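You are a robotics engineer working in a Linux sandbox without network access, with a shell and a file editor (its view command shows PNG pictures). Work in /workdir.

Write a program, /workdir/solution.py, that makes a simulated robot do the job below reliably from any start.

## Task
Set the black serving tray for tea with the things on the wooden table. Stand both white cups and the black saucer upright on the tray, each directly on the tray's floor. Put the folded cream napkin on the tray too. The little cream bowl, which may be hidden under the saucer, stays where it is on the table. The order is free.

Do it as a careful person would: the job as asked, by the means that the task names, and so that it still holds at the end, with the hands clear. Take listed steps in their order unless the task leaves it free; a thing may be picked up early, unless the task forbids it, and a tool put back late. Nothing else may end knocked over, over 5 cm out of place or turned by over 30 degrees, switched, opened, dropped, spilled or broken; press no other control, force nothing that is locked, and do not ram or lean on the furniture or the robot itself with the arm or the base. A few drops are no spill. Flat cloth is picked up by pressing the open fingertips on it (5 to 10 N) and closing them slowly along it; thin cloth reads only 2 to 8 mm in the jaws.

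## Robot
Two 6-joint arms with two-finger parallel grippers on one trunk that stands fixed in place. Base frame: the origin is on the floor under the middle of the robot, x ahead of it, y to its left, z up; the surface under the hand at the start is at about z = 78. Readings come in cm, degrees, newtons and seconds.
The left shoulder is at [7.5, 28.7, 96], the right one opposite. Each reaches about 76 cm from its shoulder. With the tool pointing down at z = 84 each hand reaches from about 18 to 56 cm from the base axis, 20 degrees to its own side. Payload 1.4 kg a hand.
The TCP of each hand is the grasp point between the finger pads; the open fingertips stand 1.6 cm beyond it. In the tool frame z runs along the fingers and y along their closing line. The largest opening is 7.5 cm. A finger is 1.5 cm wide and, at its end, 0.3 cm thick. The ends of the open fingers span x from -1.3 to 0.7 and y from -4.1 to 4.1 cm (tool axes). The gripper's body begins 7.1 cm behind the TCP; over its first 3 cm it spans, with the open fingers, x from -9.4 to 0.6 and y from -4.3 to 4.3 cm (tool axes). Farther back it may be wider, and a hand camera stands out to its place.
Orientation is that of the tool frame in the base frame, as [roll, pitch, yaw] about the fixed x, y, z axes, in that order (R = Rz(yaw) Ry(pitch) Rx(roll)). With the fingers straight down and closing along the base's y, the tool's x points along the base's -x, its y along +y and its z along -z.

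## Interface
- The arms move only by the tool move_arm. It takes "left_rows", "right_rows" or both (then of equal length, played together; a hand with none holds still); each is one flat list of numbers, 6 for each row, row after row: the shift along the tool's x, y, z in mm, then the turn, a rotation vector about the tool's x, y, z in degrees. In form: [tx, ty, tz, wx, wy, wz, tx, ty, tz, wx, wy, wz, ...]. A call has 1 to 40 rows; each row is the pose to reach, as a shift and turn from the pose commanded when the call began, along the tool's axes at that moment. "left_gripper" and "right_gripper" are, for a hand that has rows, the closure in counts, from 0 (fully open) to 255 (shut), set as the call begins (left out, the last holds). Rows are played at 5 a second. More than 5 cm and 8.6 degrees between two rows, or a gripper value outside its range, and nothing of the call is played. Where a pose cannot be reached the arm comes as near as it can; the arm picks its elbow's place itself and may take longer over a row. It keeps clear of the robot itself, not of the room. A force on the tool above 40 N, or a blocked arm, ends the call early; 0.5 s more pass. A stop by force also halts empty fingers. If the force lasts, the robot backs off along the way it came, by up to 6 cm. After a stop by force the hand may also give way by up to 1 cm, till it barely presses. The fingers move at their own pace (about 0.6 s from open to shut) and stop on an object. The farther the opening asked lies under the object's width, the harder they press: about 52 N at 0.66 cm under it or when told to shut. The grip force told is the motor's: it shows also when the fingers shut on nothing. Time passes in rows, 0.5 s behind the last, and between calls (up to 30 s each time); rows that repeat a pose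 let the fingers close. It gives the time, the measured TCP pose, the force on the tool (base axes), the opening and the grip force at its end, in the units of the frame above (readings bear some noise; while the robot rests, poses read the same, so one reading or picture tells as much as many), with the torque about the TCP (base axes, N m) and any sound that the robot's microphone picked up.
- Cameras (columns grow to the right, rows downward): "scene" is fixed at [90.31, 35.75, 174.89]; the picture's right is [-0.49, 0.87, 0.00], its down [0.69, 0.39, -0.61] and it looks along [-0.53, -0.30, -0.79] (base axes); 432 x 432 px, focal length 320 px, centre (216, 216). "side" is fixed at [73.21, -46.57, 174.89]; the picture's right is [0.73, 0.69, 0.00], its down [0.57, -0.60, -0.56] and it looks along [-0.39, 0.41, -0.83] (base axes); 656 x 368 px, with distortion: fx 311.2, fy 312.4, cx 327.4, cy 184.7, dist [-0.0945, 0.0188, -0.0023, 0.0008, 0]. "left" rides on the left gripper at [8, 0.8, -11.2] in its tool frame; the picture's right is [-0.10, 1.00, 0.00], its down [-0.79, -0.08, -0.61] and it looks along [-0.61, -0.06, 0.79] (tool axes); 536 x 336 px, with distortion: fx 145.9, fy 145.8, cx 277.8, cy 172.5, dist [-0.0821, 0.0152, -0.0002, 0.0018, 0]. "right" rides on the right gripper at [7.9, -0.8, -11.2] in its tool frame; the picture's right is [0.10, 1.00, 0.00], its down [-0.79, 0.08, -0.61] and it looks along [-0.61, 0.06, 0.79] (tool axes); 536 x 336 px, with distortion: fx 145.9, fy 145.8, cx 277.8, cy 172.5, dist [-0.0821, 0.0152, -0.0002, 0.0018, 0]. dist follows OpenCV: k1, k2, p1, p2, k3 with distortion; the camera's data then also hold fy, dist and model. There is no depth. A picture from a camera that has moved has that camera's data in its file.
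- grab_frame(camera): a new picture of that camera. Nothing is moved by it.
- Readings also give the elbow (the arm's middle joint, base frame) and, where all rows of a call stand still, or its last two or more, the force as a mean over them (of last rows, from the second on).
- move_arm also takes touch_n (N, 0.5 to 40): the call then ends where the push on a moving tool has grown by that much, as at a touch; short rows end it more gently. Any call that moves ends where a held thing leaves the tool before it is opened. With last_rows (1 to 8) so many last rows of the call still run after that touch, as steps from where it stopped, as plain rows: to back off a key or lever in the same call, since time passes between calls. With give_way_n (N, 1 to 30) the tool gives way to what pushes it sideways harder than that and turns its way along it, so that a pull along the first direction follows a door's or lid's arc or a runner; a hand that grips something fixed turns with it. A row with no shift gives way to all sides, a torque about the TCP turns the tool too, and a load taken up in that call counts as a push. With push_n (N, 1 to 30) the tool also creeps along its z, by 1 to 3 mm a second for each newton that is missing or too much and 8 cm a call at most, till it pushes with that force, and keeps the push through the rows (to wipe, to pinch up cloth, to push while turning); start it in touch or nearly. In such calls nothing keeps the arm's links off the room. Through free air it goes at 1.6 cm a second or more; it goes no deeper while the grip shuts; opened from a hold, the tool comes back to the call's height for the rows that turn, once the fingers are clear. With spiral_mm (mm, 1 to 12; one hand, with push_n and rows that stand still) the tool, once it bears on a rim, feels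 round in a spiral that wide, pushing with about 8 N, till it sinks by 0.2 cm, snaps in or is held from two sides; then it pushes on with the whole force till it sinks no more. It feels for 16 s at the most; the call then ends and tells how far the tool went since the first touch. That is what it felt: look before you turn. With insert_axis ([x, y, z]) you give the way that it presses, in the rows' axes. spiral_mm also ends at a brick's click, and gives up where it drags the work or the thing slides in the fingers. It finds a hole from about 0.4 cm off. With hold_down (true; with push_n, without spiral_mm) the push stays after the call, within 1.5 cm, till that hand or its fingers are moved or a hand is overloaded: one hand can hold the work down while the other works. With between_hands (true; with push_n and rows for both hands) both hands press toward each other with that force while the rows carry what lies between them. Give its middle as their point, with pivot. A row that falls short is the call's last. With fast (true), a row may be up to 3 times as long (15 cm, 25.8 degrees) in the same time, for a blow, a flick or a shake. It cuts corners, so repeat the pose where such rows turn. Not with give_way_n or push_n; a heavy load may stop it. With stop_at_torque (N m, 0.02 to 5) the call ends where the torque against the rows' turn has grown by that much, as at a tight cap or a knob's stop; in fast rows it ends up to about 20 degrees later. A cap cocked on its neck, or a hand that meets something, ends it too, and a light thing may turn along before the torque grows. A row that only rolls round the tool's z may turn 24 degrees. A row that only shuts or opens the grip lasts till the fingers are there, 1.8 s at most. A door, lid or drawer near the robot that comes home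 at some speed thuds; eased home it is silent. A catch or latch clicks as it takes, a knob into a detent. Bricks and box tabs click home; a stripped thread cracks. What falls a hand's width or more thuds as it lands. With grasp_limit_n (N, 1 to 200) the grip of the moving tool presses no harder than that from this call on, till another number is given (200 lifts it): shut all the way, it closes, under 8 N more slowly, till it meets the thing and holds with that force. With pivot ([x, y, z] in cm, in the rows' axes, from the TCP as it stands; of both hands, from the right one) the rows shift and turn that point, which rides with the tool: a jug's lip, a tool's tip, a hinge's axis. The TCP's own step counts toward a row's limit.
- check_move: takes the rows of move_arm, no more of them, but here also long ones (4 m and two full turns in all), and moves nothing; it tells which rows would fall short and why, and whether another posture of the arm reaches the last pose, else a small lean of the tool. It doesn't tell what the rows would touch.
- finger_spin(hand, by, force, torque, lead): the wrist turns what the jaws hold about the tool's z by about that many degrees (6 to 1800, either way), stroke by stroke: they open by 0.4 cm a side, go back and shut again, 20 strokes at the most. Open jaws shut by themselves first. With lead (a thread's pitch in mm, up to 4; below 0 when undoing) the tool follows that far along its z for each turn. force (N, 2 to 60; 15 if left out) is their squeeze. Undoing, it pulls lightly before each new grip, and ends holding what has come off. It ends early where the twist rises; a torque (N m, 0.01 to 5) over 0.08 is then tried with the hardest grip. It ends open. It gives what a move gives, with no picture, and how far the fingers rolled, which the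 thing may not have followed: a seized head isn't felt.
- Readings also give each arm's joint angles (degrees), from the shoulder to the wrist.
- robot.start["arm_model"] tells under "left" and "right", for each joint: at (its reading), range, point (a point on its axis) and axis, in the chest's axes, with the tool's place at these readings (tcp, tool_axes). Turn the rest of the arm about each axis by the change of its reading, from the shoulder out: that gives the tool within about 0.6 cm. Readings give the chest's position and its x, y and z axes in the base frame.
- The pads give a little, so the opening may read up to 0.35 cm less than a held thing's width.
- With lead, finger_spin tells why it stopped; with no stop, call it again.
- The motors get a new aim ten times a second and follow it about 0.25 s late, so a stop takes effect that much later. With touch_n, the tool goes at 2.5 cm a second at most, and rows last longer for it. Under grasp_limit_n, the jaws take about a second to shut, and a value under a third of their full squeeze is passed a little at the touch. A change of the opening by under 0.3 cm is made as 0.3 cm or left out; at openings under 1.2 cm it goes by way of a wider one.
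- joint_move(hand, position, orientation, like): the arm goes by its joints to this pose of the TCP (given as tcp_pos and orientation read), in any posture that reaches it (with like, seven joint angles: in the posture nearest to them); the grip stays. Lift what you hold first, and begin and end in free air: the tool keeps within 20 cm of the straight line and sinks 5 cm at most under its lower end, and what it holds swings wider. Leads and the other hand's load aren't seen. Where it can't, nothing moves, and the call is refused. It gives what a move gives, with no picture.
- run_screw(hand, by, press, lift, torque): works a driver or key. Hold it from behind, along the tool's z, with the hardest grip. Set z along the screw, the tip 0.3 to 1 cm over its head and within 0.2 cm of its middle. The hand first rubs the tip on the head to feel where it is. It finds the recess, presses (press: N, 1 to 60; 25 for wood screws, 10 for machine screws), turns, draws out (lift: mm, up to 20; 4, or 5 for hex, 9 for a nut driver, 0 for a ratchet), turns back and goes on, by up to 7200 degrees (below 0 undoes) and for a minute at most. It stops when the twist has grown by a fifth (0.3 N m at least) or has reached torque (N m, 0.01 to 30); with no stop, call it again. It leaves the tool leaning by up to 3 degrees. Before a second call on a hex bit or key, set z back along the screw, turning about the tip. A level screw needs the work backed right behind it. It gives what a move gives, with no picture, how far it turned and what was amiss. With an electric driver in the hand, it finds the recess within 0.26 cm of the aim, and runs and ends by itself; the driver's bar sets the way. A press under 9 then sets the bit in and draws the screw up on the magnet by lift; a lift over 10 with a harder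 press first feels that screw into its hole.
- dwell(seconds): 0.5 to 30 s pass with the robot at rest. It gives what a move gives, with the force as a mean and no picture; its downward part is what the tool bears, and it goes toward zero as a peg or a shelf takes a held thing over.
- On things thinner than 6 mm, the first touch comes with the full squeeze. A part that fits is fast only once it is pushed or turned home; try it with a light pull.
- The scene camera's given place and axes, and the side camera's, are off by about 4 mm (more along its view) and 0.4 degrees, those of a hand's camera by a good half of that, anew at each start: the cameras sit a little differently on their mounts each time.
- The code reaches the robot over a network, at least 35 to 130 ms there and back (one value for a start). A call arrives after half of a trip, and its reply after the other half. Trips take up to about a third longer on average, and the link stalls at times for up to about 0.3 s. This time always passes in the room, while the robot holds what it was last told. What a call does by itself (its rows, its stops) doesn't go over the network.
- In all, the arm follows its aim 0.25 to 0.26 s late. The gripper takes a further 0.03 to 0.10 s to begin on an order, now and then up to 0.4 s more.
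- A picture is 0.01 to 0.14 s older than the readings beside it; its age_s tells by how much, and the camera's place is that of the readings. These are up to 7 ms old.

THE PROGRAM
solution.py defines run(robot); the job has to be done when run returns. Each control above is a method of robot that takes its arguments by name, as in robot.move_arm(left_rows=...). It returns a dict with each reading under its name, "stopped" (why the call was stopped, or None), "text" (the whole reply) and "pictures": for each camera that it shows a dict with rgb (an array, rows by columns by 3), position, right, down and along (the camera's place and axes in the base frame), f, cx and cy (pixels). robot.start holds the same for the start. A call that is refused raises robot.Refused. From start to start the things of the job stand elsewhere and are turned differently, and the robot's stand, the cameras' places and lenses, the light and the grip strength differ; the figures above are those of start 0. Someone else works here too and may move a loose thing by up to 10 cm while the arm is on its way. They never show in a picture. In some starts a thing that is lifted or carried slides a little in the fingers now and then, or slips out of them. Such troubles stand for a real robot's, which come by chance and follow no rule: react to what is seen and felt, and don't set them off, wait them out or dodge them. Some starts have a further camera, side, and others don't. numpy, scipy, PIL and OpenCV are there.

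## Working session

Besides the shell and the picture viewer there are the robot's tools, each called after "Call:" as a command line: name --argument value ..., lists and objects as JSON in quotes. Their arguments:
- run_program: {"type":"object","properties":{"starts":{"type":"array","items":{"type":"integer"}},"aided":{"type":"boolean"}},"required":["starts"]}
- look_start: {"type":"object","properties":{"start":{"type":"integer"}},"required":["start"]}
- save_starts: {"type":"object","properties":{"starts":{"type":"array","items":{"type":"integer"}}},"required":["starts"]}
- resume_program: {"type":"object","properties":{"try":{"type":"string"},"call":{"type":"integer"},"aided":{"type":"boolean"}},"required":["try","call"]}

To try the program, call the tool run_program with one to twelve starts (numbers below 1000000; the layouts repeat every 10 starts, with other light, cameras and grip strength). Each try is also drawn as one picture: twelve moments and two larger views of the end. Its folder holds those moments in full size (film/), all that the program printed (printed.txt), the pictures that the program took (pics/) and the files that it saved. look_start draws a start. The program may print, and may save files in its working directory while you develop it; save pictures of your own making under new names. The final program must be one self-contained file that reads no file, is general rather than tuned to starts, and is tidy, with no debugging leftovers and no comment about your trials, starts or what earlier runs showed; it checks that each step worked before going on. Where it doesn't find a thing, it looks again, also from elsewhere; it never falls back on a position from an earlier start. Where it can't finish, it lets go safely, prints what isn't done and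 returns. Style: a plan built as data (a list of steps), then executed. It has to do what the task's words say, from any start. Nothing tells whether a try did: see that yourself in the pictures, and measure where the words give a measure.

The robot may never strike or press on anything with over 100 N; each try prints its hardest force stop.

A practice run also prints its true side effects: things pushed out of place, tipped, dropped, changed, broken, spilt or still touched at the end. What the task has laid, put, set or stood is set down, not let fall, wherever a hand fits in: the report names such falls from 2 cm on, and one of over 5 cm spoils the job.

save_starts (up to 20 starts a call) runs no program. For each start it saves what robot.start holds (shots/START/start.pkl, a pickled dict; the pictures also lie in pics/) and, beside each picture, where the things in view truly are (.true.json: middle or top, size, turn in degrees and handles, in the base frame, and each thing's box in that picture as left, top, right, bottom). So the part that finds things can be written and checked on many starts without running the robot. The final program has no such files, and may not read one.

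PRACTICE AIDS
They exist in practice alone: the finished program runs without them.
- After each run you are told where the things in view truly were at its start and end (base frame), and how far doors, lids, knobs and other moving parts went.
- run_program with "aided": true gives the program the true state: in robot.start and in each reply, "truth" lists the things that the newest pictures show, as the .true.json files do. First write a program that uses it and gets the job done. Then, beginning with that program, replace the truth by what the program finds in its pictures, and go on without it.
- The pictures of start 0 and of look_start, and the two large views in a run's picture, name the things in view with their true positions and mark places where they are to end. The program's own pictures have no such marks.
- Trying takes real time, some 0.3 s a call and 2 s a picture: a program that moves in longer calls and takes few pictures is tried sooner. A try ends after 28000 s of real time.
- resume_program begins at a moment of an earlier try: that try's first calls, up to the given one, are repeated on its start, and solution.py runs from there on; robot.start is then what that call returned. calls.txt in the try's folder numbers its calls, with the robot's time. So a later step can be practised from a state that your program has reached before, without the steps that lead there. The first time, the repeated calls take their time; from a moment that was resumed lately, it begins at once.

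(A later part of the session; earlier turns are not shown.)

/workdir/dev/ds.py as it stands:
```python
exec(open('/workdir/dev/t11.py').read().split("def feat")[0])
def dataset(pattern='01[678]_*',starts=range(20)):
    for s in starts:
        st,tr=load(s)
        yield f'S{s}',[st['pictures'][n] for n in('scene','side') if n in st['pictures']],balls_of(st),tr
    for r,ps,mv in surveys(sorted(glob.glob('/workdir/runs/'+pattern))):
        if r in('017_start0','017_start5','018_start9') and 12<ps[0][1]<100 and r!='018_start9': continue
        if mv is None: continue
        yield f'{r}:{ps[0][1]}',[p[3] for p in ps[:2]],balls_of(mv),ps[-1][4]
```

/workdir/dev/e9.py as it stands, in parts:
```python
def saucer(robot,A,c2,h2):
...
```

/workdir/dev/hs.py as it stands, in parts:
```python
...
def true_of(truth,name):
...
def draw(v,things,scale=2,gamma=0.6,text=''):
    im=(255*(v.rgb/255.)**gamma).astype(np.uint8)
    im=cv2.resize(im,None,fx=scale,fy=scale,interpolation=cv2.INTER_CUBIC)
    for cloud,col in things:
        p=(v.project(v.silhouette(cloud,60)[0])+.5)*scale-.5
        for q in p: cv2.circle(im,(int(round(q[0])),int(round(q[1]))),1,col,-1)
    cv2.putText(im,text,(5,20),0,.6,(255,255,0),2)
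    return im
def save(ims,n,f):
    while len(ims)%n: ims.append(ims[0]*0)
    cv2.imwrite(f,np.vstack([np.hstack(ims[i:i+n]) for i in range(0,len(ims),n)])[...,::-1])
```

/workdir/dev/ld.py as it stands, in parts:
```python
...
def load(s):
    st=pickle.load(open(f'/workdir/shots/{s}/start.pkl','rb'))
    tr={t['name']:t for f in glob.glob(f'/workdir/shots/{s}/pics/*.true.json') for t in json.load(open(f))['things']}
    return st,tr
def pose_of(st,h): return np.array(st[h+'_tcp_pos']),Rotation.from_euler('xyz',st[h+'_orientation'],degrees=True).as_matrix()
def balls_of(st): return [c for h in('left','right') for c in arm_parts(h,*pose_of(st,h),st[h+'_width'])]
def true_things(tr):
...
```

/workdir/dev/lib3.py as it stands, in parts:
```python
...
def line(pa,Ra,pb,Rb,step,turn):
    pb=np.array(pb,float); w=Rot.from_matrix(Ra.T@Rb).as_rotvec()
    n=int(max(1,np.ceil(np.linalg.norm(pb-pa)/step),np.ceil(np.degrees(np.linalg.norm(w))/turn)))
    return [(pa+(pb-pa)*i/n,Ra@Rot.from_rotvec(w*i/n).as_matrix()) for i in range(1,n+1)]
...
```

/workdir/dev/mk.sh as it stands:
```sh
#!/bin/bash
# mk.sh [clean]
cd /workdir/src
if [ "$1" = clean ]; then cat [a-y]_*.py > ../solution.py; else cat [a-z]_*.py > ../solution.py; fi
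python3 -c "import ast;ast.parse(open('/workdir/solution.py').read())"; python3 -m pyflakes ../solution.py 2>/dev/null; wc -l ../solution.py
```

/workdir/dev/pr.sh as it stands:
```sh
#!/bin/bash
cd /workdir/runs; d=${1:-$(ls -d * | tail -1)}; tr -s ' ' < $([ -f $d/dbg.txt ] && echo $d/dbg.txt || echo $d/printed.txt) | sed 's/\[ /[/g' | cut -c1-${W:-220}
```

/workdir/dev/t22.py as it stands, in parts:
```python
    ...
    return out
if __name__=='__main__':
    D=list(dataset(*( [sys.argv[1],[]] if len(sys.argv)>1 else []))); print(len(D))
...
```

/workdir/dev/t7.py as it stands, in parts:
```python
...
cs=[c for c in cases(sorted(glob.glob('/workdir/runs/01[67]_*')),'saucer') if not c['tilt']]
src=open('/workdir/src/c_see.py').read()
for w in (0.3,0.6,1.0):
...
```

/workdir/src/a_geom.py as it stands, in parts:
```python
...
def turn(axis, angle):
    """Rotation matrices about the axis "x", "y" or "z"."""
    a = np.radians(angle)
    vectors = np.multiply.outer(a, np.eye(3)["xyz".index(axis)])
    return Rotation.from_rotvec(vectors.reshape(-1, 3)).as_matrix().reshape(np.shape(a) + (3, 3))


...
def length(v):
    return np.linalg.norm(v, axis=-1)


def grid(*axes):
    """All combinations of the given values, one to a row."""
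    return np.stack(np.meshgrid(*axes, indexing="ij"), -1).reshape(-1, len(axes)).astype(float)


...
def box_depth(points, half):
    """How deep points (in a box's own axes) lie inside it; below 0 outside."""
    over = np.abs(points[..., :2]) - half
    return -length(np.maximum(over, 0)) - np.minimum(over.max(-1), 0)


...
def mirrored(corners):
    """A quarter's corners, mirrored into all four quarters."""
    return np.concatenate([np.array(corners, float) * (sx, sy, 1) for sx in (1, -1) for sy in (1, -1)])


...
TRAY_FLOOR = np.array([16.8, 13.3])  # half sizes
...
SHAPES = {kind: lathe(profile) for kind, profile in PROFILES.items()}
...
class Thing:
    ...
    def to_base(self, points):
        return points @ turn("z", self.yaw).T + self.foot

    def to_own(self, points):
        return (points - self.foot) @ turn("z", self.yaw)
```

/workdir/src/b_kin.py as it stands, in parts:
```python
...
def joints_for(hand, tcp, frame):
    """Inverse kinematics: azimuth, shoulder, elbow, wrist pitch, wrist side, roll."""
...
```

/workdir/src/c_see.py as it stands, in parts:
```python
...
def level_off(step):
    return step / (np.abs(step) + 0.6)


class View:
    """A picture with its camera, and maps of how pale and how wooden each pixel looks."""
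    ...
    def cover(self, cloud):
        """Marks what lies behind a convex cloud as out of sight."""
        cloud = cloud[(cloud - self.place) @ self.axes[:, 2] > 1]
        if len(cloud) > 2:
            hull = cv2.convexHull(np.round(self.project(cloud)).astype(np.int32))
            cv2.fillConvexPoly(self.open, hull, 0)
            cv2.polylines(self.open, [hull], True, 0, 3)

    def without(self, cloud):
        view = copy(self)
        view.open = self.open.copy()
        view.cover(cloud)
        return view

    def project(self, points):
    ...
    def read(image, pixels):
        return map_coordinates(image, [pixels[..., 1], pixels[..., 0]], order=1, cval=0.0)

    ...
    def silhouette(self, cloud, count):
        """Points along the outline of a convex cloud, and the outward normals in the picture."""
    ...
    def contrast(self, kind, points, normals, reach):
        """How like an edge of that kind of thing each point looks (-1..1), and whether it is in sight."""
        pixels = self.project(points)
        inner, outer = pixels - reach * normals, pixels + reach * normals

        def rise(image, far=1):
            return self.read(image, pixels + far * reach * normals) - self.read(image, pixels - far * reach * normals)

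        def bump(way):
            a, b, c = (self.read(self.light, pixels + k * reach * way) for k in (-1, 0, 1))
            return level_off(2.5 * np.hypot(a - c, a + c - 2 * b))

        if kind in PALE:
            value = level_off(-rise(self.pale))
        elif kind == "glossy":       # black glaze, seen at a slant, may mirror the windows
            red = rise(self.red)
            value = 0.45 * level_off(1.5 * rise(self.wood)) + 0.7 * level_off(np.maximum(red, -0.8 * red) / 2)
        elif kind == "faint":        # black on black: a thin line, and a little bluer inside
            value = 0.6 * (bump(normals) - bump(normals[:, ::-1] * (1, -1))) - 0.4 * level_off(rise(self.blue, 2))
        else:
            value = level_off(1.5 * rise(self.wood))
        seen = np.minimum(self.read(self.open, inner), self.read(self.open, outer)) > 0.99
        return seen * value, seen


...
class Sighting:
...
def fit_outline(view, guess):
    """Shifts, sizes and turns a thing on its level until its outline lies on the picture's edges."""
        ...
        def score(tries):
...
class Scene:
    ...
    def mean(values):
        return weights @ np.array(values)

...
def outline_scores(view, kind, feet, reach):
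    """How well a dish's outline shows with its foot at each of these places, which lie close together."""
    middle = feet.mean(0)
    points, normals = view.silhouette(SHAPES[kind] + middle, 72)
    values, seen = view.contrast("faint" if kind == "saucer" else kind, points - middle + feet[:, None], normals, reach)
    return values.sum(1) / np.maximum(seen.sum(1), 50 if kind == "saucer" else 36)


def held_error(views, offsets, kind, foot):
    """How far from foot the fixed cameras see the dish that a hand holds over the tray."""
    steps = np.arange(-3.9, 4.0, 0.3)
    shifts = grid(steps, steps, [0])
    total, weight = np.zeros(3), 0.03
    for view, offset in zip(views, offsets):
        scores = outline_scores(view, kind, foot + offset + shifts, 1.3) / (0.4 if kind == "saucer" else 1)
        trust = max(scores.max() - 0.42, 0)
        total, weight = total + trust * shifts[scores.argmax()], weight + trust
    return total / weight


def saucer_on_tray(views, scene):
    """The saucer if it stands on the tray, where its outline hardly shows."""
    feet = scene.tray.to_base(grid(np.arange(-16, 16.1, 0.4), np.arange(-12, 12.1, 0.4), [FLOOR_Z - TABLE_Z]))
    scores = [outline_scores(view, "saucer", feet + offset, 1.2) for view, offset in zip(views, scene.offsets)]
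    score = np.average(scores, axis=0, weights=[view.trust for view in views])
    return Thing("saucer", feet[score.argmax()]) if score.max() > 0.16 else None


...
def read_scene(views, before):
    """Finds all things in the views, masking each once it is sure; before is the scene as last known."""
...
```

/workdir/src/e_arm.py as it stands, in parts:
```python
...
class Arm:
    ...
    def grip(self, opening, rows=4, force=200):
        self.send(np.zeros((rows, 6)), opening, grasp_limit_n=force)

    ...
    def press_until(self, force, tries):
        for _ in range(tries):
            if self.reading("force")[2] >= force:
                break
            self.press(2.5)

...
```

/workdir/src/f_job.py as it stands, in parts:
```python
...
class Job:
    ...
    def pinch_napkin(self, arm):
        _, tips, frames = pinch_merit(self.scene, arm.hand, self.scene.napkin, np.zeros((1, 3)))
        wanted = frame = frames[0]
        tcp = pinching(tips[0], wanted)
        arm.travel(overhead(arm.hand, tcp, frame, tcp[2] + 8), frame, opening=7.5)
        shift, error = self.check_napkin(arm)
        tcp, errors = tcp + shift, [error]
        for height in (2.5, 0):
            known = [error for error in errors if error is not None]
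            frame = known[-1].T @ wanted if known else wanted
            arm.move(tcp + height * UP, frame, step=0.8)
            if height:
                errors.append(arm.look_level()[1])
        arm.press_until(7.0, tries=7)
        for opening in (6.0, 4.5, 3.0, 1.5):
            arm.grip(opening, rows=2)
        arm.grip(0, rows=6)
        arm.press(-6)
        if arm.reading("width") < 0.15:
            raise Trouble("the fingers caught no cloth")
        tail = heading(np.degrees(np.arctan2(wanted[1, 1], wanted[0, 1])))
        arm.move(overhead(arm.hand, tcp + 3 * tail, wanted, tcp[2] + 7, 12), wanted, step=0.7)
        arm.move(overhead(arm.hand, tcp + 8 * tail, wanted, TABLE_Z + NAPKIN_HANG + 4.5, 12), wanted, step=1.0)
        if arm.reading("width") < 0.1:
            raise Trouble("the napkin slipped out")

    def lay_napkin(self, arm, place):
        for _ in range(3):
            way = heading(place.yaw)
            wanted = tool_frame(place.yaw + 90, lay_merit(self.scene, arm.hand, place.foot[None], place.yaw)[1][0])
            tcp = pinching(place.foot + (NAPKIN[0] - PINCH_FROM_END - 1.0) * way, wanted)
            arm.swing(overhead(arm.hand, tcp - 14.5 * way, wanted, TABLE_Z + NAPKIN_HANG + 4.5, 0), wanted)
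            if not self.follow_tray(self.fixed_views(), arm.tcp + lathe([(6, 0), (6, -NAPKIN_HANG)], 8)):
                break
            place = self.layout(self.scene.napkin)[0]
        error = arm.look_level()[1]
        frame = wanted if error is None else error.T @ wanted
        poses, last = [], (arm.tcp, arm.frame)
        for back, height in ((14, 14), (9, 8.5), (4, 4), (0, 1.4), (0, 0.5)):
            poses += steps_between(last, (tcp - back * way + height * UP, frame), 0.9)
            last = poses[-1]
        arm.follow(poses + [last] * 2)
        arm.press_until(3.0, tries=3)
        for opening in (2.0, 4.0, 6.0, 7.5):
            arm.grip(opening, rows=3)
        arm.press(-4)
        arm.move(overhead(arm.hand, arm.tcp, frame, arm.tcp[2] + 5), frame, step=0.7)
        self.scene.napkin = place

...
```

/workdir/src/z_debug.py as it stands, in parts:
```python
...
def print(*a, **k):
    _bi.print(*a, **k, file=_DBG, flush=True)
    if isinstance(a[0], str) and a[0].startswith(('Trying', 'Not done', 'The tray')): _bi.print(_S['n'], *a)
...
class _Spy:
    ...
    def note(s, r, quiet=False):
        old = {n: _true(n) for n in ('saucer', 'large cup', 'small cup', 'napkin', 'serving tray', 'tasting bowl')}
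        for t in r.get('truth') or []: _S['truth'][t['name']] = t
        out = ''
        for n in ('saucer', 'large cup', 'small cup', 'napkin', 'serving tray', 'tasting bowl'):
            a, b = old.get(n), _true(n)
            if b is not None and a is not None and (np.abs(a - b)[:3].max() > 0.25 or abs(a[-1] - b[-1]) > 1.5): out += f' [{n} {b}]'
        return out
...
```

View /workdir/pics/m1.png

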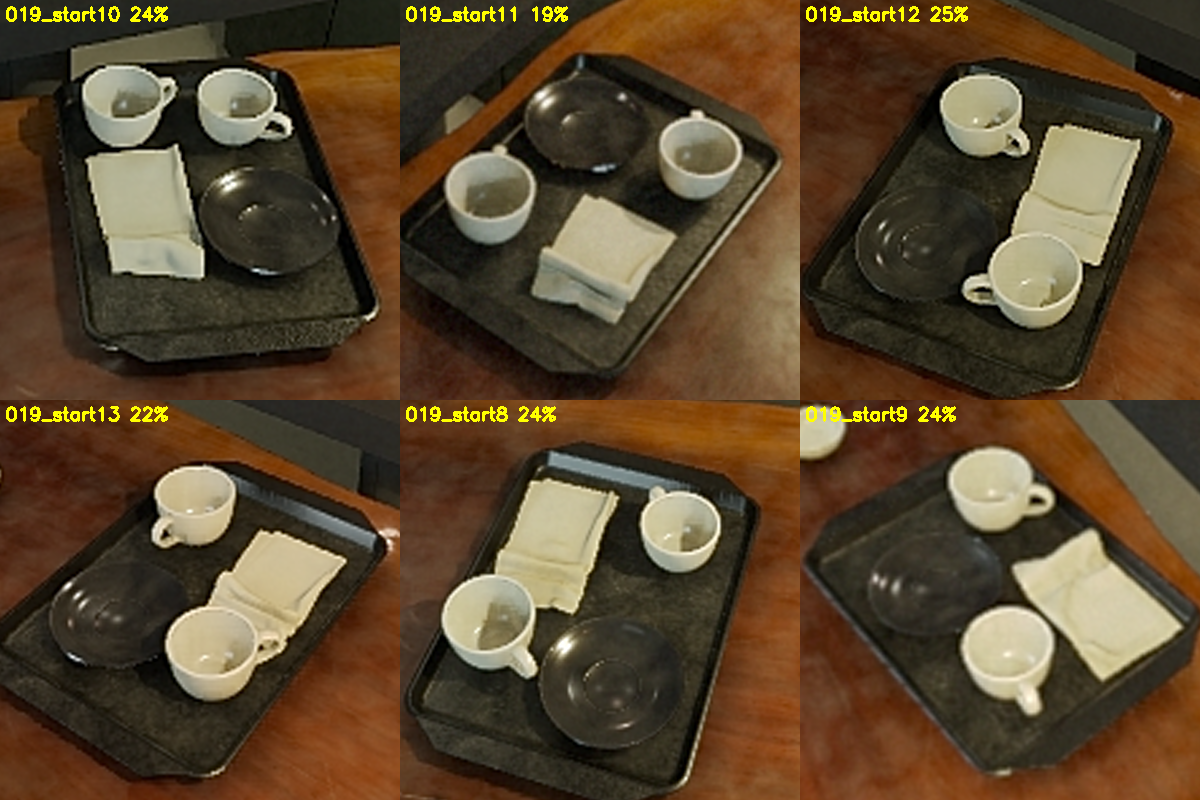

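```bash
cd /workdir; for s in 8 9 10 12 13; do echo == $s; W=150 dev/pr.sh 019_start$s | grep -E "lay_napkin|press<press_until|NAPKIN|HELD|PLACE" | sed -n '/swing<lay/,/move<lay/p' | cut -d' ' -f1,3,5-; done; echo; for s in 8 9 10 11 12 13; do W=150 dev/pr.sh 019_start$s | grep -E "NAPKIN|DRAG" | tr '\n' ' '; echo; done
```

```text
== 8
52 swing<lay_napkin [41. -9.5 97.2] el90 Fz 1.7 w 0.43 [napkin [41.1 -10.8 98.7 7. ]]
56 lay_napkin<set_napkin [55.8 -10.9 80.8] el68 Fz 2.7 w 0.43 [napkin [51.6 -10.4 82.2 19. ]]
57 press<press_until [55.7 -10.9 80.7] el68 Fz 4.4 w 0.43 
58 grip<lay_napkin [55.6 -11. 80.5] el68 Fz 4.8 w 2.02 
59 grip<lay_napkin [55.7 -10.9 80.6] el68 Fz 4.7 w 4.02 [napkin [51.2 -10.3 81.4 23. ]]
60 grip<lay_napkin [55.8 -10.7 80.8] el68 Fz 0.2 w 6.03 right hand out of reach, approached as far as the arm can: row 1 (row 1: the arm can't 
61 grip<lay_napkin [55.9 -10.8 80.8] el68 Fz -0.2 w 7.5 
62 press<lay_napkin [55.8 -10.7 80.9] el74 Fz 1.1 w 7.5 
63 move<lay_napkin [55.7 -10.6 85.9] el60 Fz 0.3 w 7.5 
== 9
52 swing<lay_napkin [34.2 14. 97.6] el42 Fz -2.6 w 0.37 [napkin [34.5 15.9 99.5 5. ]]
56 lay_napkin<set_napkin [36.5 -1.1 79.9] el114 Fz 2.0 w 0.37 [napkin [36.1 5.2 82.1 19. ]]
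57 press<press_until [36.4 -1.2 79.6] el114 Fz 3.7 w 0.37 
58 grip<lay_napkin [36.4 -1.2 79.6] el114 Fz 5.2 w 1.96 [napkin [35.9 5.1 81.7 21. ]]
59 grip<lay_napkin [36.5 -1.2 79.7] el114 Fz 3.5 w 3.96 [napkin [35.9 5.8 81.5 22. ]]
60 grip<lay_napkin [36.5 -1.2 79.7] el114 Fz 3.2 w 5.96 [napkin [35.9 6.5 81.4 23. ]]
61 grip<lay_napkin [36.5 -1.1 79.7] el114 Fz 2.8 w 7.44 [napkin [35.8 7. 81.3 24. ]]
62 press<lay_napkin [36.6 -1. 79.8] el113 Fz 0.7 w 7.47 
63 move<lay_napkin [37. -0.6 85.5] el109 Fz -1.5 w 7.47 
== 10
57 swing<lay_napkin [37.5 3.4 97.4] el82 Fz -1.3 w 0.51 [napkin [37.1 5.2 99.2 5. ]]
61 lay_napkin<set_napkin [52. 1.4 80.5] el58 Fz 2.4 w 0.51 [napkin [46.5 4. 82.3 20. ]]
62 press<press_until [51.8 1.3 79.9] el58 Fz 3.5 w 0.51 [napkin [46.6 3.7 81.8 20. ]]
63 grip<lay_napkin [51.8 1.3 79.8] el59 Fz 3.2 w 1.98 [napkin [46.6 3.9 81.7 22. ]]
64 grip<lay_napkin [51.8 1.3 79.8] el59 Fz 2.1 w 4.0 [napkin [46.3 4. 81. 24. ]]
65 grip<lay_napkin [51.9 1.2 79.8] el58 Fz 2.7 w 5.98 [napkin [45.3 4.2 81.1 24. ]]
66 grip<lay_napkin [51.8 1.3 79.9] el58 Fz 3.3 w 7.49 [napkin [44.6 4.4 81. 24. ]]
67 press<lay_napkin [51.9 1.5 80.1] el58 Fz -0.8 w 7.49 
68 move<lay_napkin [52.2 1.6 85.7] el51 Fz -2.5 w 7.49 
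== 12
41 swing<lay_napkin [31.9 1.5 97.3] el80 Fz 2.3 w 0.44 [napkin [32.1 0.7 99.3 6. ]]
42 swing<lay_napkin [30. 2.6 97.5] el81 Fz 0.8 w 0.44 [napkin [30.3 1.9 99.4 6. ]]
46 lay_napkin<set_napkin [44.2 6.3 80.8] el52 Fz 2.8 w 0.44 [napkin [39.9 4.5 82.8 20. ]]
47 press<press_until [44.1 6.4 80.5] el53 Fz 3.3 w 0.44 
48 grip<lay_napkin [44.1 6.4 80.5] el52 Fz 5.3 w 2.04 [napkin [39.7 4.5 81.9 22. ]]
49 grip<lay_napkin [44.1 6.3 80.5] el52 Fz 4.4 w 4.03 
50 grip<lay_napkin [44.1 6.4 80.5] el52 Fz 5.4 w 6.02 [napkin [40.2 4.6 81.3 24. ]]
51 grip<lay_napkin [44.1 6.4 80.5] el52 Fz 5.6 w 7.49 [napkin [40.5 4.8 80.9 25. ]]
52 press<lay_napkin [44.2 6.4 80.7] el52 Fz 0.4 w 7.5 
53 move<lay_napkin [43.7 5.8 85.8] el49 Fz -2.9 w 7.5 
== 13
52 swing<lay_napkin [33.5 2.3 97.3] el76 Fz 2.3 w 0.41 [napkin [33.4 1.2 98. 6. ]]
56 lay_napkin<set_napkin [48.2 3.4 81. ] el57 Fz 2.4 w 0.41 [napkin [43.7 2. 82. 19. ]]
57 press<press_until [48.2 3.5 80.8] el57 Fz 4.4 w 0.41 
58 grip<lay_napkin [48.4 3.6 81. ] el57 Fz -0.2 w 2.0 [napkin [44.1 2.2 81.8 21. ]] right hand out of reach, approached as far as the arm can: 
59 grip<lay_napkin [48.4 3.6 81. ] el57 Fz 0.3 w 4.0 
60 grip<lay_napkin [48.4 3.6 81. ] el57 Fz 0.0 w 6.01 
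61 grip<lay_napkin [48.4 3.6 81. ] el57 Fz 1.0 w 7.5 
62 press<lay_napkin [48.4 3.7 81. ] el65 Fz 1.2 w 7.5 
63 move<lay_napkin [48.7 3.6 86.7] el46 Fz -1.6 w 7.5 

 DRAG [-10. -14. 0.]  NAPKIN shift [-0.4 -0.2 0. ] e[-0. -0.2]  DRAG [0. 0. 0.]  NAPKIN shift [-0. -0.4 0. ] e[0.4 -0.4] 
 DRAG [-8. -8. 0.]  NAPKIN shift [0.5 0.5 0. ] e[0.4 0.3]  DRAG [0. 0. 0.]  NAPKIN shift [0.4 0.5 0. ] e[0.4 0.3] 
 DRAG [-6. 4. 0.]  NAPKIN shift [-0.3 -0.7 0. ] e[-0.1 -0.9]  DRAG [0. 0. 0.]  NAPKIN shift [-1. 0.5 0. ] e[-0.9 0.3] 
 DRAG [0. 0. 0.]  NAPKIN shift [2.3 0.5 0. ] e[1.3 0. ] 
 DRAG [0. 0. 0.]  NAPKIN shift [-0.2 -0.9 0. ] e[0.1 0. ] 
 DRAG [-10. -14. 0.]  NAPKIN shift [0.5 0.3 0. ] e[0.4 0.4]  DRAG [0. 0. 0.]  NAPKIN shift [0.3 -0.3 0. ] e[0.3 -0.1] 
```

```bash
cd /workdir; grep -h "out of reach" runs/01[6-9]_*/printed.txt | tr -s ' ' | cut -c1-260; python3 - <<'E'
exec(open('/workdir/dev/hs.py').read())
L=pickle.load(open('/workdir/runs/019_start13/log.pkl','rb'))
for e in L:
    if e[0]=='move' and 55<e[1]<65: 
        m=e[2]; print(e[1],m['right_tcp_pos'],m['right_orientation'],m['right_joint angles'],m['right_force'],joints_for('right',*pose_of(m,'right')))
E
sed -n 56,63p runs/019_start13/calls.txt | cut -c1-400
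```

```text
76 r grip<lay_napkin t191 [49.9 2.7 81.4] el54 Fz 0.1 w 2.01 [napkin [46. 1.4 82.8 21. ]] right hand out of reach, approached as far as the arm can: row 1 (row 1: the arm can't take that pose from thi
35 r grip<release_dish t57 [60.4 5.3 79.1] el84 Fz 0.0 w 1.63 [saucer [ 65.4 8. 78.3 -103. 0. ]] right hand out of reach, approached as far as the arm can: row 1 (row 1: the arm can't take that pose from thi
58 r grip<lay_napkin t136 [48.4 3.6 81. ] el57 Fz -0.2 w 2.0 [napkin [44.1 2.2 81.8 21. ]] right hand out of reach, approached as far as the arm can: row 1 (row 1: the arm can't take that pose from thi
60 r grip<lay_napkin t153 [ 55.8 -10.7 80.8] el68 Fz 0.2 w 6.03 right hand out of reach, approached as far as the arm can: row 1 (row 1: the arm can't take that pose from thi
56 [48.24, 3.42, 81.0] [-177.9, 27.2, -87.0] [35.4, 58.1, 0.0, 57.4, 47.3, 68.5, -53.8] [-1.3, -0.6, 2.4] [ 35.38  58.05  57.35  47.37  21.48 -53.82]
57 [48.22, 3.45, 80.75] [-178.1, 27.3, -87.1] [35.4, 58.3, 0.0, 57.4, 47.1, 68.4, -53.8] [-3.3, -1.8, 4.4] [ 35.36  58.33  57.4   47.12  21.65 -53.77]
58 [48.35, 3.65, 81.02] [-177.8, 27.7, -87.3] [35.4, 58.2, 0.0, 57.2, 46.8, 68.3, -53.3] [-0.8, 0.3, -0.2] [ 35.41  58.2   57.16  46.89  21.72 -53.31]
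59 [48.35, 3.65, 81.02] [-177.8, 27.7, -87.3] [35.4, 58.2, 0.0, 57.2, 46.8, 68.3, -53.3] [0.0, 0.3, 0.3] [ 35.41  58.2   57.16  46.89  21.72 -53.31]
60 [48.35, 3.65, 81.02] [-177.8, 27.7, -87.3] [35.4, 58.2, 0.0, 57.2, 46.8, 68.3, -53.3] [0.4, -0.1, 0.0] [ 35.41  58.2   57.16  46.89  21.72 -53.31]
61 [48.35, 3.65, 81.02] [-177.8, 27.7, -87.3] [35.4, 58.2, 0.0, 57.2, 46.8, 68.3, -53.3] [-0.4, 0.7, 1.0] [ 35.41  58.2   57.16  46.89  21.72 -53.31]
62 [48.4, 3.66, 80.98] [-174.8, 30.2, -85.7] [35.1, 54.5, 0.0, 65.1, 39.1, 67.4, -53.5] [5.0, 4.1, 1.2] [ 35.14  54.48  65.2   39.08  22.56 -53.47]
63 [48.67, 3.56, 86.74] [-177.2, 27.0, -86.9] [35.4, 57.0, 0.0, 46.4, 59.0, 69.0, -53.7] [-5.6, -5.4, -1.6] [ 35.41  56.94  46.36  59.02  20.93 -53.73]
64 [47.2, 2.37, 91.74] [-177.8, 26.4, -87.2] [35.3, 52.1, 0.0, 43.9, 67.2, 69.3, -53.8] [5.8, 3.5, 2.0] [ 35.34  51.97  44.    67.16  20.73 -53.83]
56 132.2 s move_arm
57 133.9 s move_arm
58 135.8 s move_arm
59 137.2 s move_arm
60 138.6 s move_arm
61 140.2 s move_arm
62 141.9 s move_arm
63 144.3 s move_arm
```

```bash
cd /workdir; cat > dev/t23.py <<'E'
exec(open('/workdir/dev/ds.py').read())
ims=[]
for name,pics,balls,tr in dataset('019_start11',[]):
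    if name!='019_start11:23': continue
    views=[View(p,balls) for p in pics]
    sc=read_scene(views,Scene()); print(sc.offsets,sc.saucer.foot,true_of(tr,'saucer'),true_of(tr,'serving tray'),sc.tray.foot)
    feet=sc.tray.to_base(grid(np.arange(-16,16.1,.4),np.arange(-12,12.1,.4),[.3]))
    for v,o in zip(views,sc.offsets):
        s=outline_scores(v,'saucer',feet+o,1.2); print(feet[s.argmax()],s.max())
        im=draw(v,[(SHAPES['saucer']+sc.saucer.foot+o,(255,0,0)),(SHAPES['saucer']+feet[s.argmax()]+o,(0,255,0))],scale=8,gamma=0.6)
        m=(v.project(sc.saucer.foot+o)*8).astype(int); ims.append(im[m[1]-300:m[1]+300,m[0]-300:m[0]+300])
save(ims,2,'/workdir/pics/m1.png')
E
python3 dev/t23.py
```

```text
[[ 0.59 -0.13  0.  ]
 [-0.52  0.11  0.  ]] [31.15  1.65 78.3 ] (array([31. ,  4.2, 78.3]), -43.0, 0) (array([37.9, -3.9, 78. ]), -88.0, 0) [36.95 -4.99 78.  ]
[29.92  2.81 78.3 ] 0.2212432968965626
[31.55  1.66 78.3 ] 0.24843831793666618
```

View /workdir/pics/m1.png

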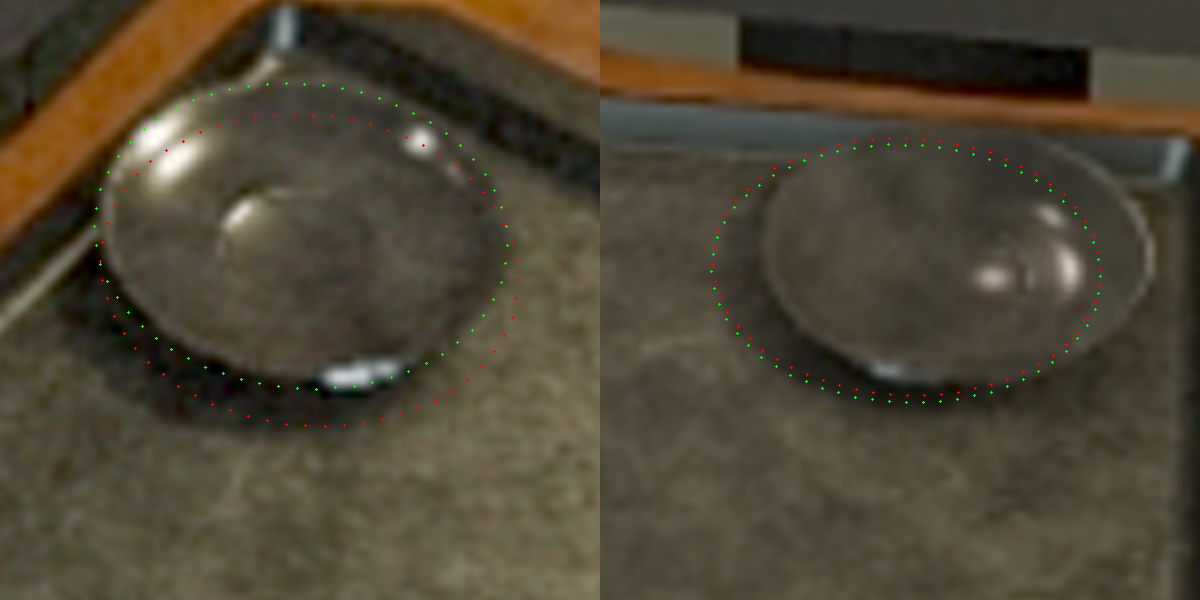

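```bash
cd /workdir; cat > dev/t24.py <<'E'
exec(open('/workdir/dev/ds.py').read())
import multiprocessing as mp
def job(a):
    name,pics,balls,tr=a; out=[]
    t=true_of(tr,'serving tray'); s=true_of(tr,'saucer'); tray=Thing('tray',t[0],t[1])
    if s[2]: return []
    on=box_depth(tray.to_own(s[0]),TRAY_FLOOR)>0
    feet=tray.to_base(grid(np.arange(-12,12.1,.4),np.arange(-8.4,8.5,.4),[.3]))
    for p in pics:
        v=View(p,balls); off=fit_outline(v,tray).thing.foot-tray.foot
        for n in('large cup','small cup'): v.cover(SHAPES['cup']*1.1+true_of(tr,n)[0]+off)
        nap=true_things(tr)['napkin']; nap=fit_outline(v,replace(nap,foot=nap.foot+off)).thing
        v.cover(nap.to_base(mirrored([(*nap.half+0.3,0.5)])))
        pts,nm=v.silhouette(SHAPES['saucer']+tray.foot,72)
        pix=v.project(pts-tray.foot+(feet+off)[:,None]); tg=nm[:,::-1]*(1,-1)
        seen=np.minimum(v.read(v.open,pix+1.2*nm),v.read(v.open,pix-1.2*nm))>.99
        F=[]
        def tri(w,r): return [v.read(v.light,pix+k*r*w) for k in(-1,0,1)]
        (a,b,c),(a2,b2,c2)=tri(nm,1.2),tri(tg,1.2)
        f=lambda x:level_off(2.5*x)
        F.append(f(np.hypot(a-c,a+c-2*b))-f(np.hypot(a2-c2,a2+c2-2*b2)))
        F.append(f(np.maximum(2*b-a-c,0)*2)-f(np.maximum(2*b2-a2-c2,0)*2))
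        F.append(f(np.maximum(a+c-2*b,0)*2)-f(np.maximum(a2+c2-2*b2,0)*2))
        F.append(f(a-c))
        F.append(-level_off(v.read(v.blue,pix+2.4*nm)-v.read(v.blue,pix-2.4*nm)))
        (a,b,c),(a2,b2,c2)=tri(nm,2),tri(tg,2)
        F.append(f(2*b-a-c))
        F=np.array([(x*seen).sum(1)/np.maximum(seen.sum(1),50) for x in F],np.float32)
        out.append((name,on,F,length((feet-s[0])[:,:2])))
    return [out]
if __name__=='__main__':
    D=list(dataset('01[6-9]_*',range(0,20,2))); print(len(D))
    with mp.Pool(2) as p: R=sum(p.map(job,D),[])
    pickle.dump(R,open('/tmp/faint.pkl','wb'))
E
export OMP_NUM_THREADS=1 OPENBLAS_NUM_THREADS=1; time python3 dev/t24.py; cat > dev/t25.py <<'E'
import pickle,numpy as np
np.set_printoptions(precision=2,suppress=True,linewidth=170)
R=pickle.load(open('/tmp/faint.pkl','rb'))
def ev(w):
    w=np.array(w,np.float32); res=[]
    for use in([0],[1],[0,1]):
        err=[];q=[];junk=[];marg=[]
        for views in R:
            if len(views)<2: continue
            s=np.mean([w@views[i][2] for i in use],0); d=views[0][3]
            if views[0][1]: err.append(d[s.argmax()]); q.append(s.max()); marg.append(s[d<1.0].max()-s[d>1.6].max())
            else: junk.append(s.max())
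        err=np.array(err)
        res.append('bad %2d/%d med %.2f q5 %.2f qmin %.2f junk %.2f m5 %.3f'%((err>1.3).sum(),len(err),np.median(err),np.percentile(q,5),min(q),max(junk),np.percentile(marg,5)))
    print(w,*res,sep=' | ')
for w in([.6,0,0,0,.4,0],[.6,.3,0,0,.4,0],[.3,.3,0,0,.4,0],[.3,.6,0,0,.4,0],[0,.6,0,0,.4,0],[.6,0,0,.1,.4,0],[.6,0,0,0,.4,.2],[.5,0,0,0,.4,.3],[.4,.3,0,.05,.4,.1],[.4,.3,0,0,.2,.1],[.4,.3,-.2,0,.4,0]): ev(w)
E
python3 dev/t25.py
```

```text
137
[0.6 0.  0.  0.  0.4 0. ] | bad  1/88 med 0.40 q5 0.23 qmin 0.22 junk 0.20 m5 0.033 | bad  8/88 med 0.56 q5 0.25 qmin 0.14 junk 0.18 m5 -0.013 | bad  0/88 med 0.33 q5 0.21 qmin 0.17 junk 0.16 m5 0.047
[0.6 0.3 0.  0.  0.4 0. ] | bad  1/88 med 0.58 q5 0.27 qmin 0.23 junk 0.24 m5 0.016 | bad  7/88 med 0.56 q5 0.30 qmin 0.21 junk 0.23 m5 -0.017 | bad  0/88 med 0.48 q5 0.28 qmin 0.24 junk 0.20 m5 0.068
[0.3 0.3 0.  0.  0.4 0. ] | bad  4/88 med 0.58 q5 0.21 qmin 0.18 junk 0.20 m5 -0.004 | bad  9/88 med 0.56 q5 0.23 qmin 0.13 junk 0.19 m5 -0.033 | bad  0/88 med 0.49 q5 0.20 qmin 0.17 junk 0.16 m5 0.042
[0.3 0.6 0.  0.  0.4 0. ] | bad  1/88 med 0.59 q5 0.30 qmin 0.26 junk 0.25 m5 -0.030 | bad  8/88 med 0.56 q5 0.29 qmin 0.21 junk 0.25 m5 -0.043 | bad  1/88 med 0.56 q5 0.29 qmin 0.24 junk 0.19 m5 0.043
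[0.  0.6 0.  0.  0.4 0. ] | bad  4/88 med 0.60 q5 0.24 qmin 0.19 junk 0.22 m5 -0.038 | bad 12/88 med 0.67 q5 0.22 qmin 0.14 junk 0.23 m5 -0.059 | bad  2/88 med 0.56 q5 0.22 qmin 0.19 junk 0.16 m5 0.016
[0.6 0.  0.  0.1 0.4 0. ] | bad  0/88 med 0.39 q5 0.25 qmin 0.20 junk 0.21 m5 0.035 | bad  3/88 med 0.51 q5 0.27 qmin 0.17 junk 0.18 m5 -0.011 | bad  0/88 med 0.24 q5 0.24 qmin 0.18 junk 0.15 m5 0.070
[0.6 0.  0.  0.  0.4 0.2] | bad  1/88 med 0.59 q5 0.26 qmin 0.21 junk 0.24 m5 0.016 | bad  7/88 med 0.56 q5 0.28 qmin 0.19 junk 0.22 m5 -0.022 | bad  0/88 med 0.51 q5 0.24 qmin 0.21 junk 0.17 m5 0.057
[0.5 0.  0.  0.  0.4 0.3] | bad  1/88 med 0.59 q5 0.28 qmin 0.24 junk 0.26 m5 -0.000 | bad  8/88 med 0.56 q5 0.26 qmin 0.18 junk 0.25 m5 -0.035 | bad  1/88 med 0.58 q5 0.26 qmin 0.21 junk 0.17 m5 0.042
[0.4  0.3  0.   0.05 0.4  0.1 ] | bad  1/88 med 0.59 q5 0.30 qmin 0.23 junk 0.25 m5 0.023 | bad  5/88 med 0.53 q5 0.28 qmin 0.19 junk 0.24 m5 -0.010 | bad  1/88 med 0.50 q5 0.28 qmin 0.24 junk 0.17 m5 0.060
[0.4 0.3 0.  0.  0.2 0.1] | bad  1/88 med 0.59 q5 0.25 qmin 0.23 junk 0.20 m5 -0.007 | bad  5/88 med 0.56 q5 0.23 qmin 0.19 junk 0.18 m5 -0.035 | bad  2/88 med 0.58 q5 0.23 qmin 0.21 junk 0.13 m5 0.029
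[ 0.4  0.3 -0.2  0.   0.4  0. ] | bad  1/88 med 0.58 q5 0.25 qmin 0.20 junk 0.22 m5 -0.028 | bad  9/88 med 0.56 q5 0.25 qmin 0.15 junk 0.21 m5 -0.039 | bad  1/88 med 0.50 q5 0.22 qmin 0.20 junk 0.17 m5 0.050
real	0m21.435s
user	0m39.820s
sys	0m0.992s
```

```bash
cd /workdir; sed -i 's/^for w in.*/for w in([.6,0,0,.15,.4,0],[.6,0,0,.2,.4,0],[.6,.1,0,.15,.4,0],[.6,.2,0,.15,.4,0],[.6,.2,0,.2,.4,0],[.7,.2,0,.15,.3,0],[.7,0,0,.15,.3,0],[.6,.15,0,.12,.5,0]): ev(w)/' dev/t25.py; python3 dev/t25.py
```

```text
[0.6  0.   0.   0.15 0.4  0.  ] | bad  0/88 med 0.33 q5 0.27 qmin 0.19 junk 0.22 m5 0.035 | bad  6/88 med 0.58 q5 0.26 qmin 0.18 junk 0.20 m5 -0.005 | bad  0/88 med 0.24 q5 0.26 qmin 0.20 junk 0.15 m5 0.078
[0.6 0.  0.  0.2 0.4 0. ] | bad  1/88 med 0.39 q5 0.29 qmin 0.20 junk 0.23 m5 0.039 | bad  9/88 med 0.55 q5 0.27 qmin 0.19 junk 0.23 m5 -0.020 | bad  0/88 med 0.26 q5 0.28 qmin 0.22 junk 0.17 m5 0.084
[0.6  0.1  0.   0.15 0.4  0.  ] | bad  0/88 med 0.40 q5 0.29 qmin 0.20 junk 0.22 m5 0.030 | bad  4/88 med 0.53 q5 0.28 qmin 0.20 junk 0.22 m5 0.012 | bad  0/88 med 0.30 q5 0.28 qmin 0.24 junk 0.16 m5 0.078
[0.6  0.2  0.   0.15 0.4  0.  ] | bad  1/88 med 0.43 q5 0.31 qmin 0.21 junk 0.23 m5 0.043 | bad  3/88 med 0.49 q5 0.30 qmin 0.23 junk 0.24 m5 0.029 | bad  0/88 med 0.42 q5 0.31 qmin 0.27 junk 0.17 m5 0.080
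[0.6 0.2 0.  0.2 0.4 0. ] | bad  1/88 med 0.44 q5 0.33 qmin 0.22 junk 0.24 m5 0.060 | bad  4/88 med 0.49 q5 0.31 qmin 0.24 junk 0.26 m5 0.017 | bad  0/88 med 0.42 q5 0.33 qmin 0.29 junk 0.19 m5 0.087
[0.7  0.2  0.   0.15 0.3  0.  ] | bad  1/88 med 0.49 q5 0.31 qmin 0.23 junk 0.23 m5 0.078 | bad  3/88 med 0.49 q5 0.32 qmin 0.27 junk 0.23 m5 0.043 | bad  0/88 med 0.42 q5 0.32 qmin 0.29 junk 0.16 m5 0.080
[0.7  0.   0.   0.15 0.3  0.  ] | bad  0/88 med 0.39 q5 0.27 qmin 0.21 junk 0.21 m5 0.052 | bad  7/88 med 0.50 q5 0.27 qmin 0.22 junk 0.19 m5 -0.001 | bad  0/88 med 0.26 q5 0.28 qmin 0.23 junk 0.15 m5 0.072
[0.6  0.15 0.   0.12 0.5  0.  ] | bad  0/88 med 0.41 q5 0.30 qmin 0.21 junk 0.25 m5 0.022 | bad  6/88 med 0.49 q5 0.31 qmin 0.20 junk 0.24 m5 -0.003 | bad  0/88 med 0.32 q5 0.29 qmin 0.24 junk 0.17 m5 0.087
```

```bash
cd /workdir; python3 - <<'E'
s=open('src/c_see.py').read()
s=s.replace('''        def bump(way):
            a, b, c = (self.read(self.light, pixels + k * reach * way) for k in (-1, 0, 1))
            return level_off(2.5 * np.hypot(a - c, a + c - 2 * b))
''','''        def line(way):
            a, b, c = (2.5 * self.read(self.light, pixels + k * reach * way) for k in (-1, 0, 1))
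            return 0.7 * level_off(np.hypot(a - c, 2 * b - a - c)) + 0.2 * level_off(2 * np.maximum(2 * b - a - c, 0))
''')
s=s.replace('''        elif kind == "faint":        # black on black: a thin line, and a little bluer inside
            value = 0.6 * (bump(normals) - bump(normals[:, ::-1] * (1, -1))) - 0.4 * level_off(rise(self.blue, 2))
''','''        elif kind == "faint":        # black on black: a thin line, a little bluer inside, and no mere shadow
            value = (line(normals) - line(normals[:, ::-1] * (1, -1))
                     - 0.3 * level_off(rise(self.blue, 2)) - 0.15 * level_off(2.5 * rise(self.light)))
''')
s=s.replace('''(0.4 if kind == "saucer" else 1)''','''(0.5 if kind == "saucer" else 1)''')
s=s.replace('''def saucer_on_tray(views, scene):
    """The saucer if it stands on the tray, where its outline hardly shows."""''','''def saucer_on_tray(views, scene, former):
    """The saucer if it stands on the tray, where its outline hardly shows; most likely at its former place."""''')
s=s.replace('''    return Thing("saucer", feet[score.argmax()]) if score.max() > 0.16 else None''','''    if former:
        score += 0.08 * np.exp(-length(feet - former.foot) ** 2 / 6)
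    return Thing("saucer", feet[score.argmax()]) if score.max() > 0.27 else None''')
s=s.replace("saucer_on_tray(views, scene)\n","saucer_on_tray(views, scene, before.saucer)\n")
open('src/c_see.py','w').write(s)
s=open('src/f_job.py').read()
s=s.replace('''        arm.press_until(3.0, tries=3)
        for opening in (2.0, 4.0, 6.0, 7.5):
            arm.grip(opening, rows=3)
''','''        for opening in (1.5, 3.0, 4.5, 6.0, 7.5):        # opening under pressure smooths the pinch out
            arm.press_until(3.0, tries=2)
            arm.grip(opening, rows=3)
''')
s=s.replace('''            arm.grip(opening, rows=2)
        arm.grip(0, rows=6)''','''            arm.grip(opening, rows=2)
            arm.press_until(5.0, tries=2)
        arm.grip(0, rows=6)''')
open('src/f_job.py','w').write(s)
E
cat > dev/t21.py <<'E'
exec(open('/workdir/dev/hs.py').read())
def carries(runs):
  for r in runs:
    L=pickle.load(open(f'{r}/log.pkl','rb')); mv=None; pics=[]
    for e in L:
        if e[0]=='move': mv=e[2]; pics=[]
        if e[0]=='pic' and e[2] in('scene','side'): pics.append(e)
        if e[0]=='hover' and pics:
            h='left' if mv['left_finger_force']>3 else 'right'
            pred=np.array(mv[h+'_tcp_pos'])-turn('z',e[4])@e[5]
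            names=['saucer'] if e[2]=='saucer' else ['large cup','small cup']
            t=min([true_of(pics[-1][4],n) for n in names],key=lambda t:length(t[0]-pred))
            yield r[-10:],e[2],pred,t,[p[3] for p in pics],mv,pics[-1][4]
if __name__=='__main__':
  E={}
  for name,kind,pred,t,pics,mv,tr in carries(sorted(glob.glob('/workdir/runs/01[89]_*'))):
    views=[View(p,balls_of(mv)) for p in pics]
    tt=true_of(tr,'serving tray'); tray=Thing('tray',tt[0],tt[1])
    offs=np.array([fit_outline(v.without(SHAPES[kind]*1.1+pred),tray).thing.foot-tray.foot for v in views])
    e1=(pred+held_error(views[:1],offs,kind,pred)-t[0])[:2]; e2=(pred+held_error(views,offs,kind,pred)-t[0])[:2]
    E.setdefault(kind,[]).append([length((pred-t[0]+offs[0])[:2]),length(e1),length((pred-t[0]+offs.mean(0))[:2]),length(e2)])
  for k,e in E.items(): print(k,'before1 after1 before2 after2',np.mean(e,0),np.max(e,0))
E
python3 dev/t21.py; dev/mk.sh
```

```text
saucer before1 after1 before2 after2 [1.42 0.67 1.34 0.47] [2.23 1.59 1.96 1.48]
cup before1 after1 before2 after2 [1.37 0.43 1.26 0.39] [3.26 1.25 2.56 0.91]
1493 ../solution.py
```

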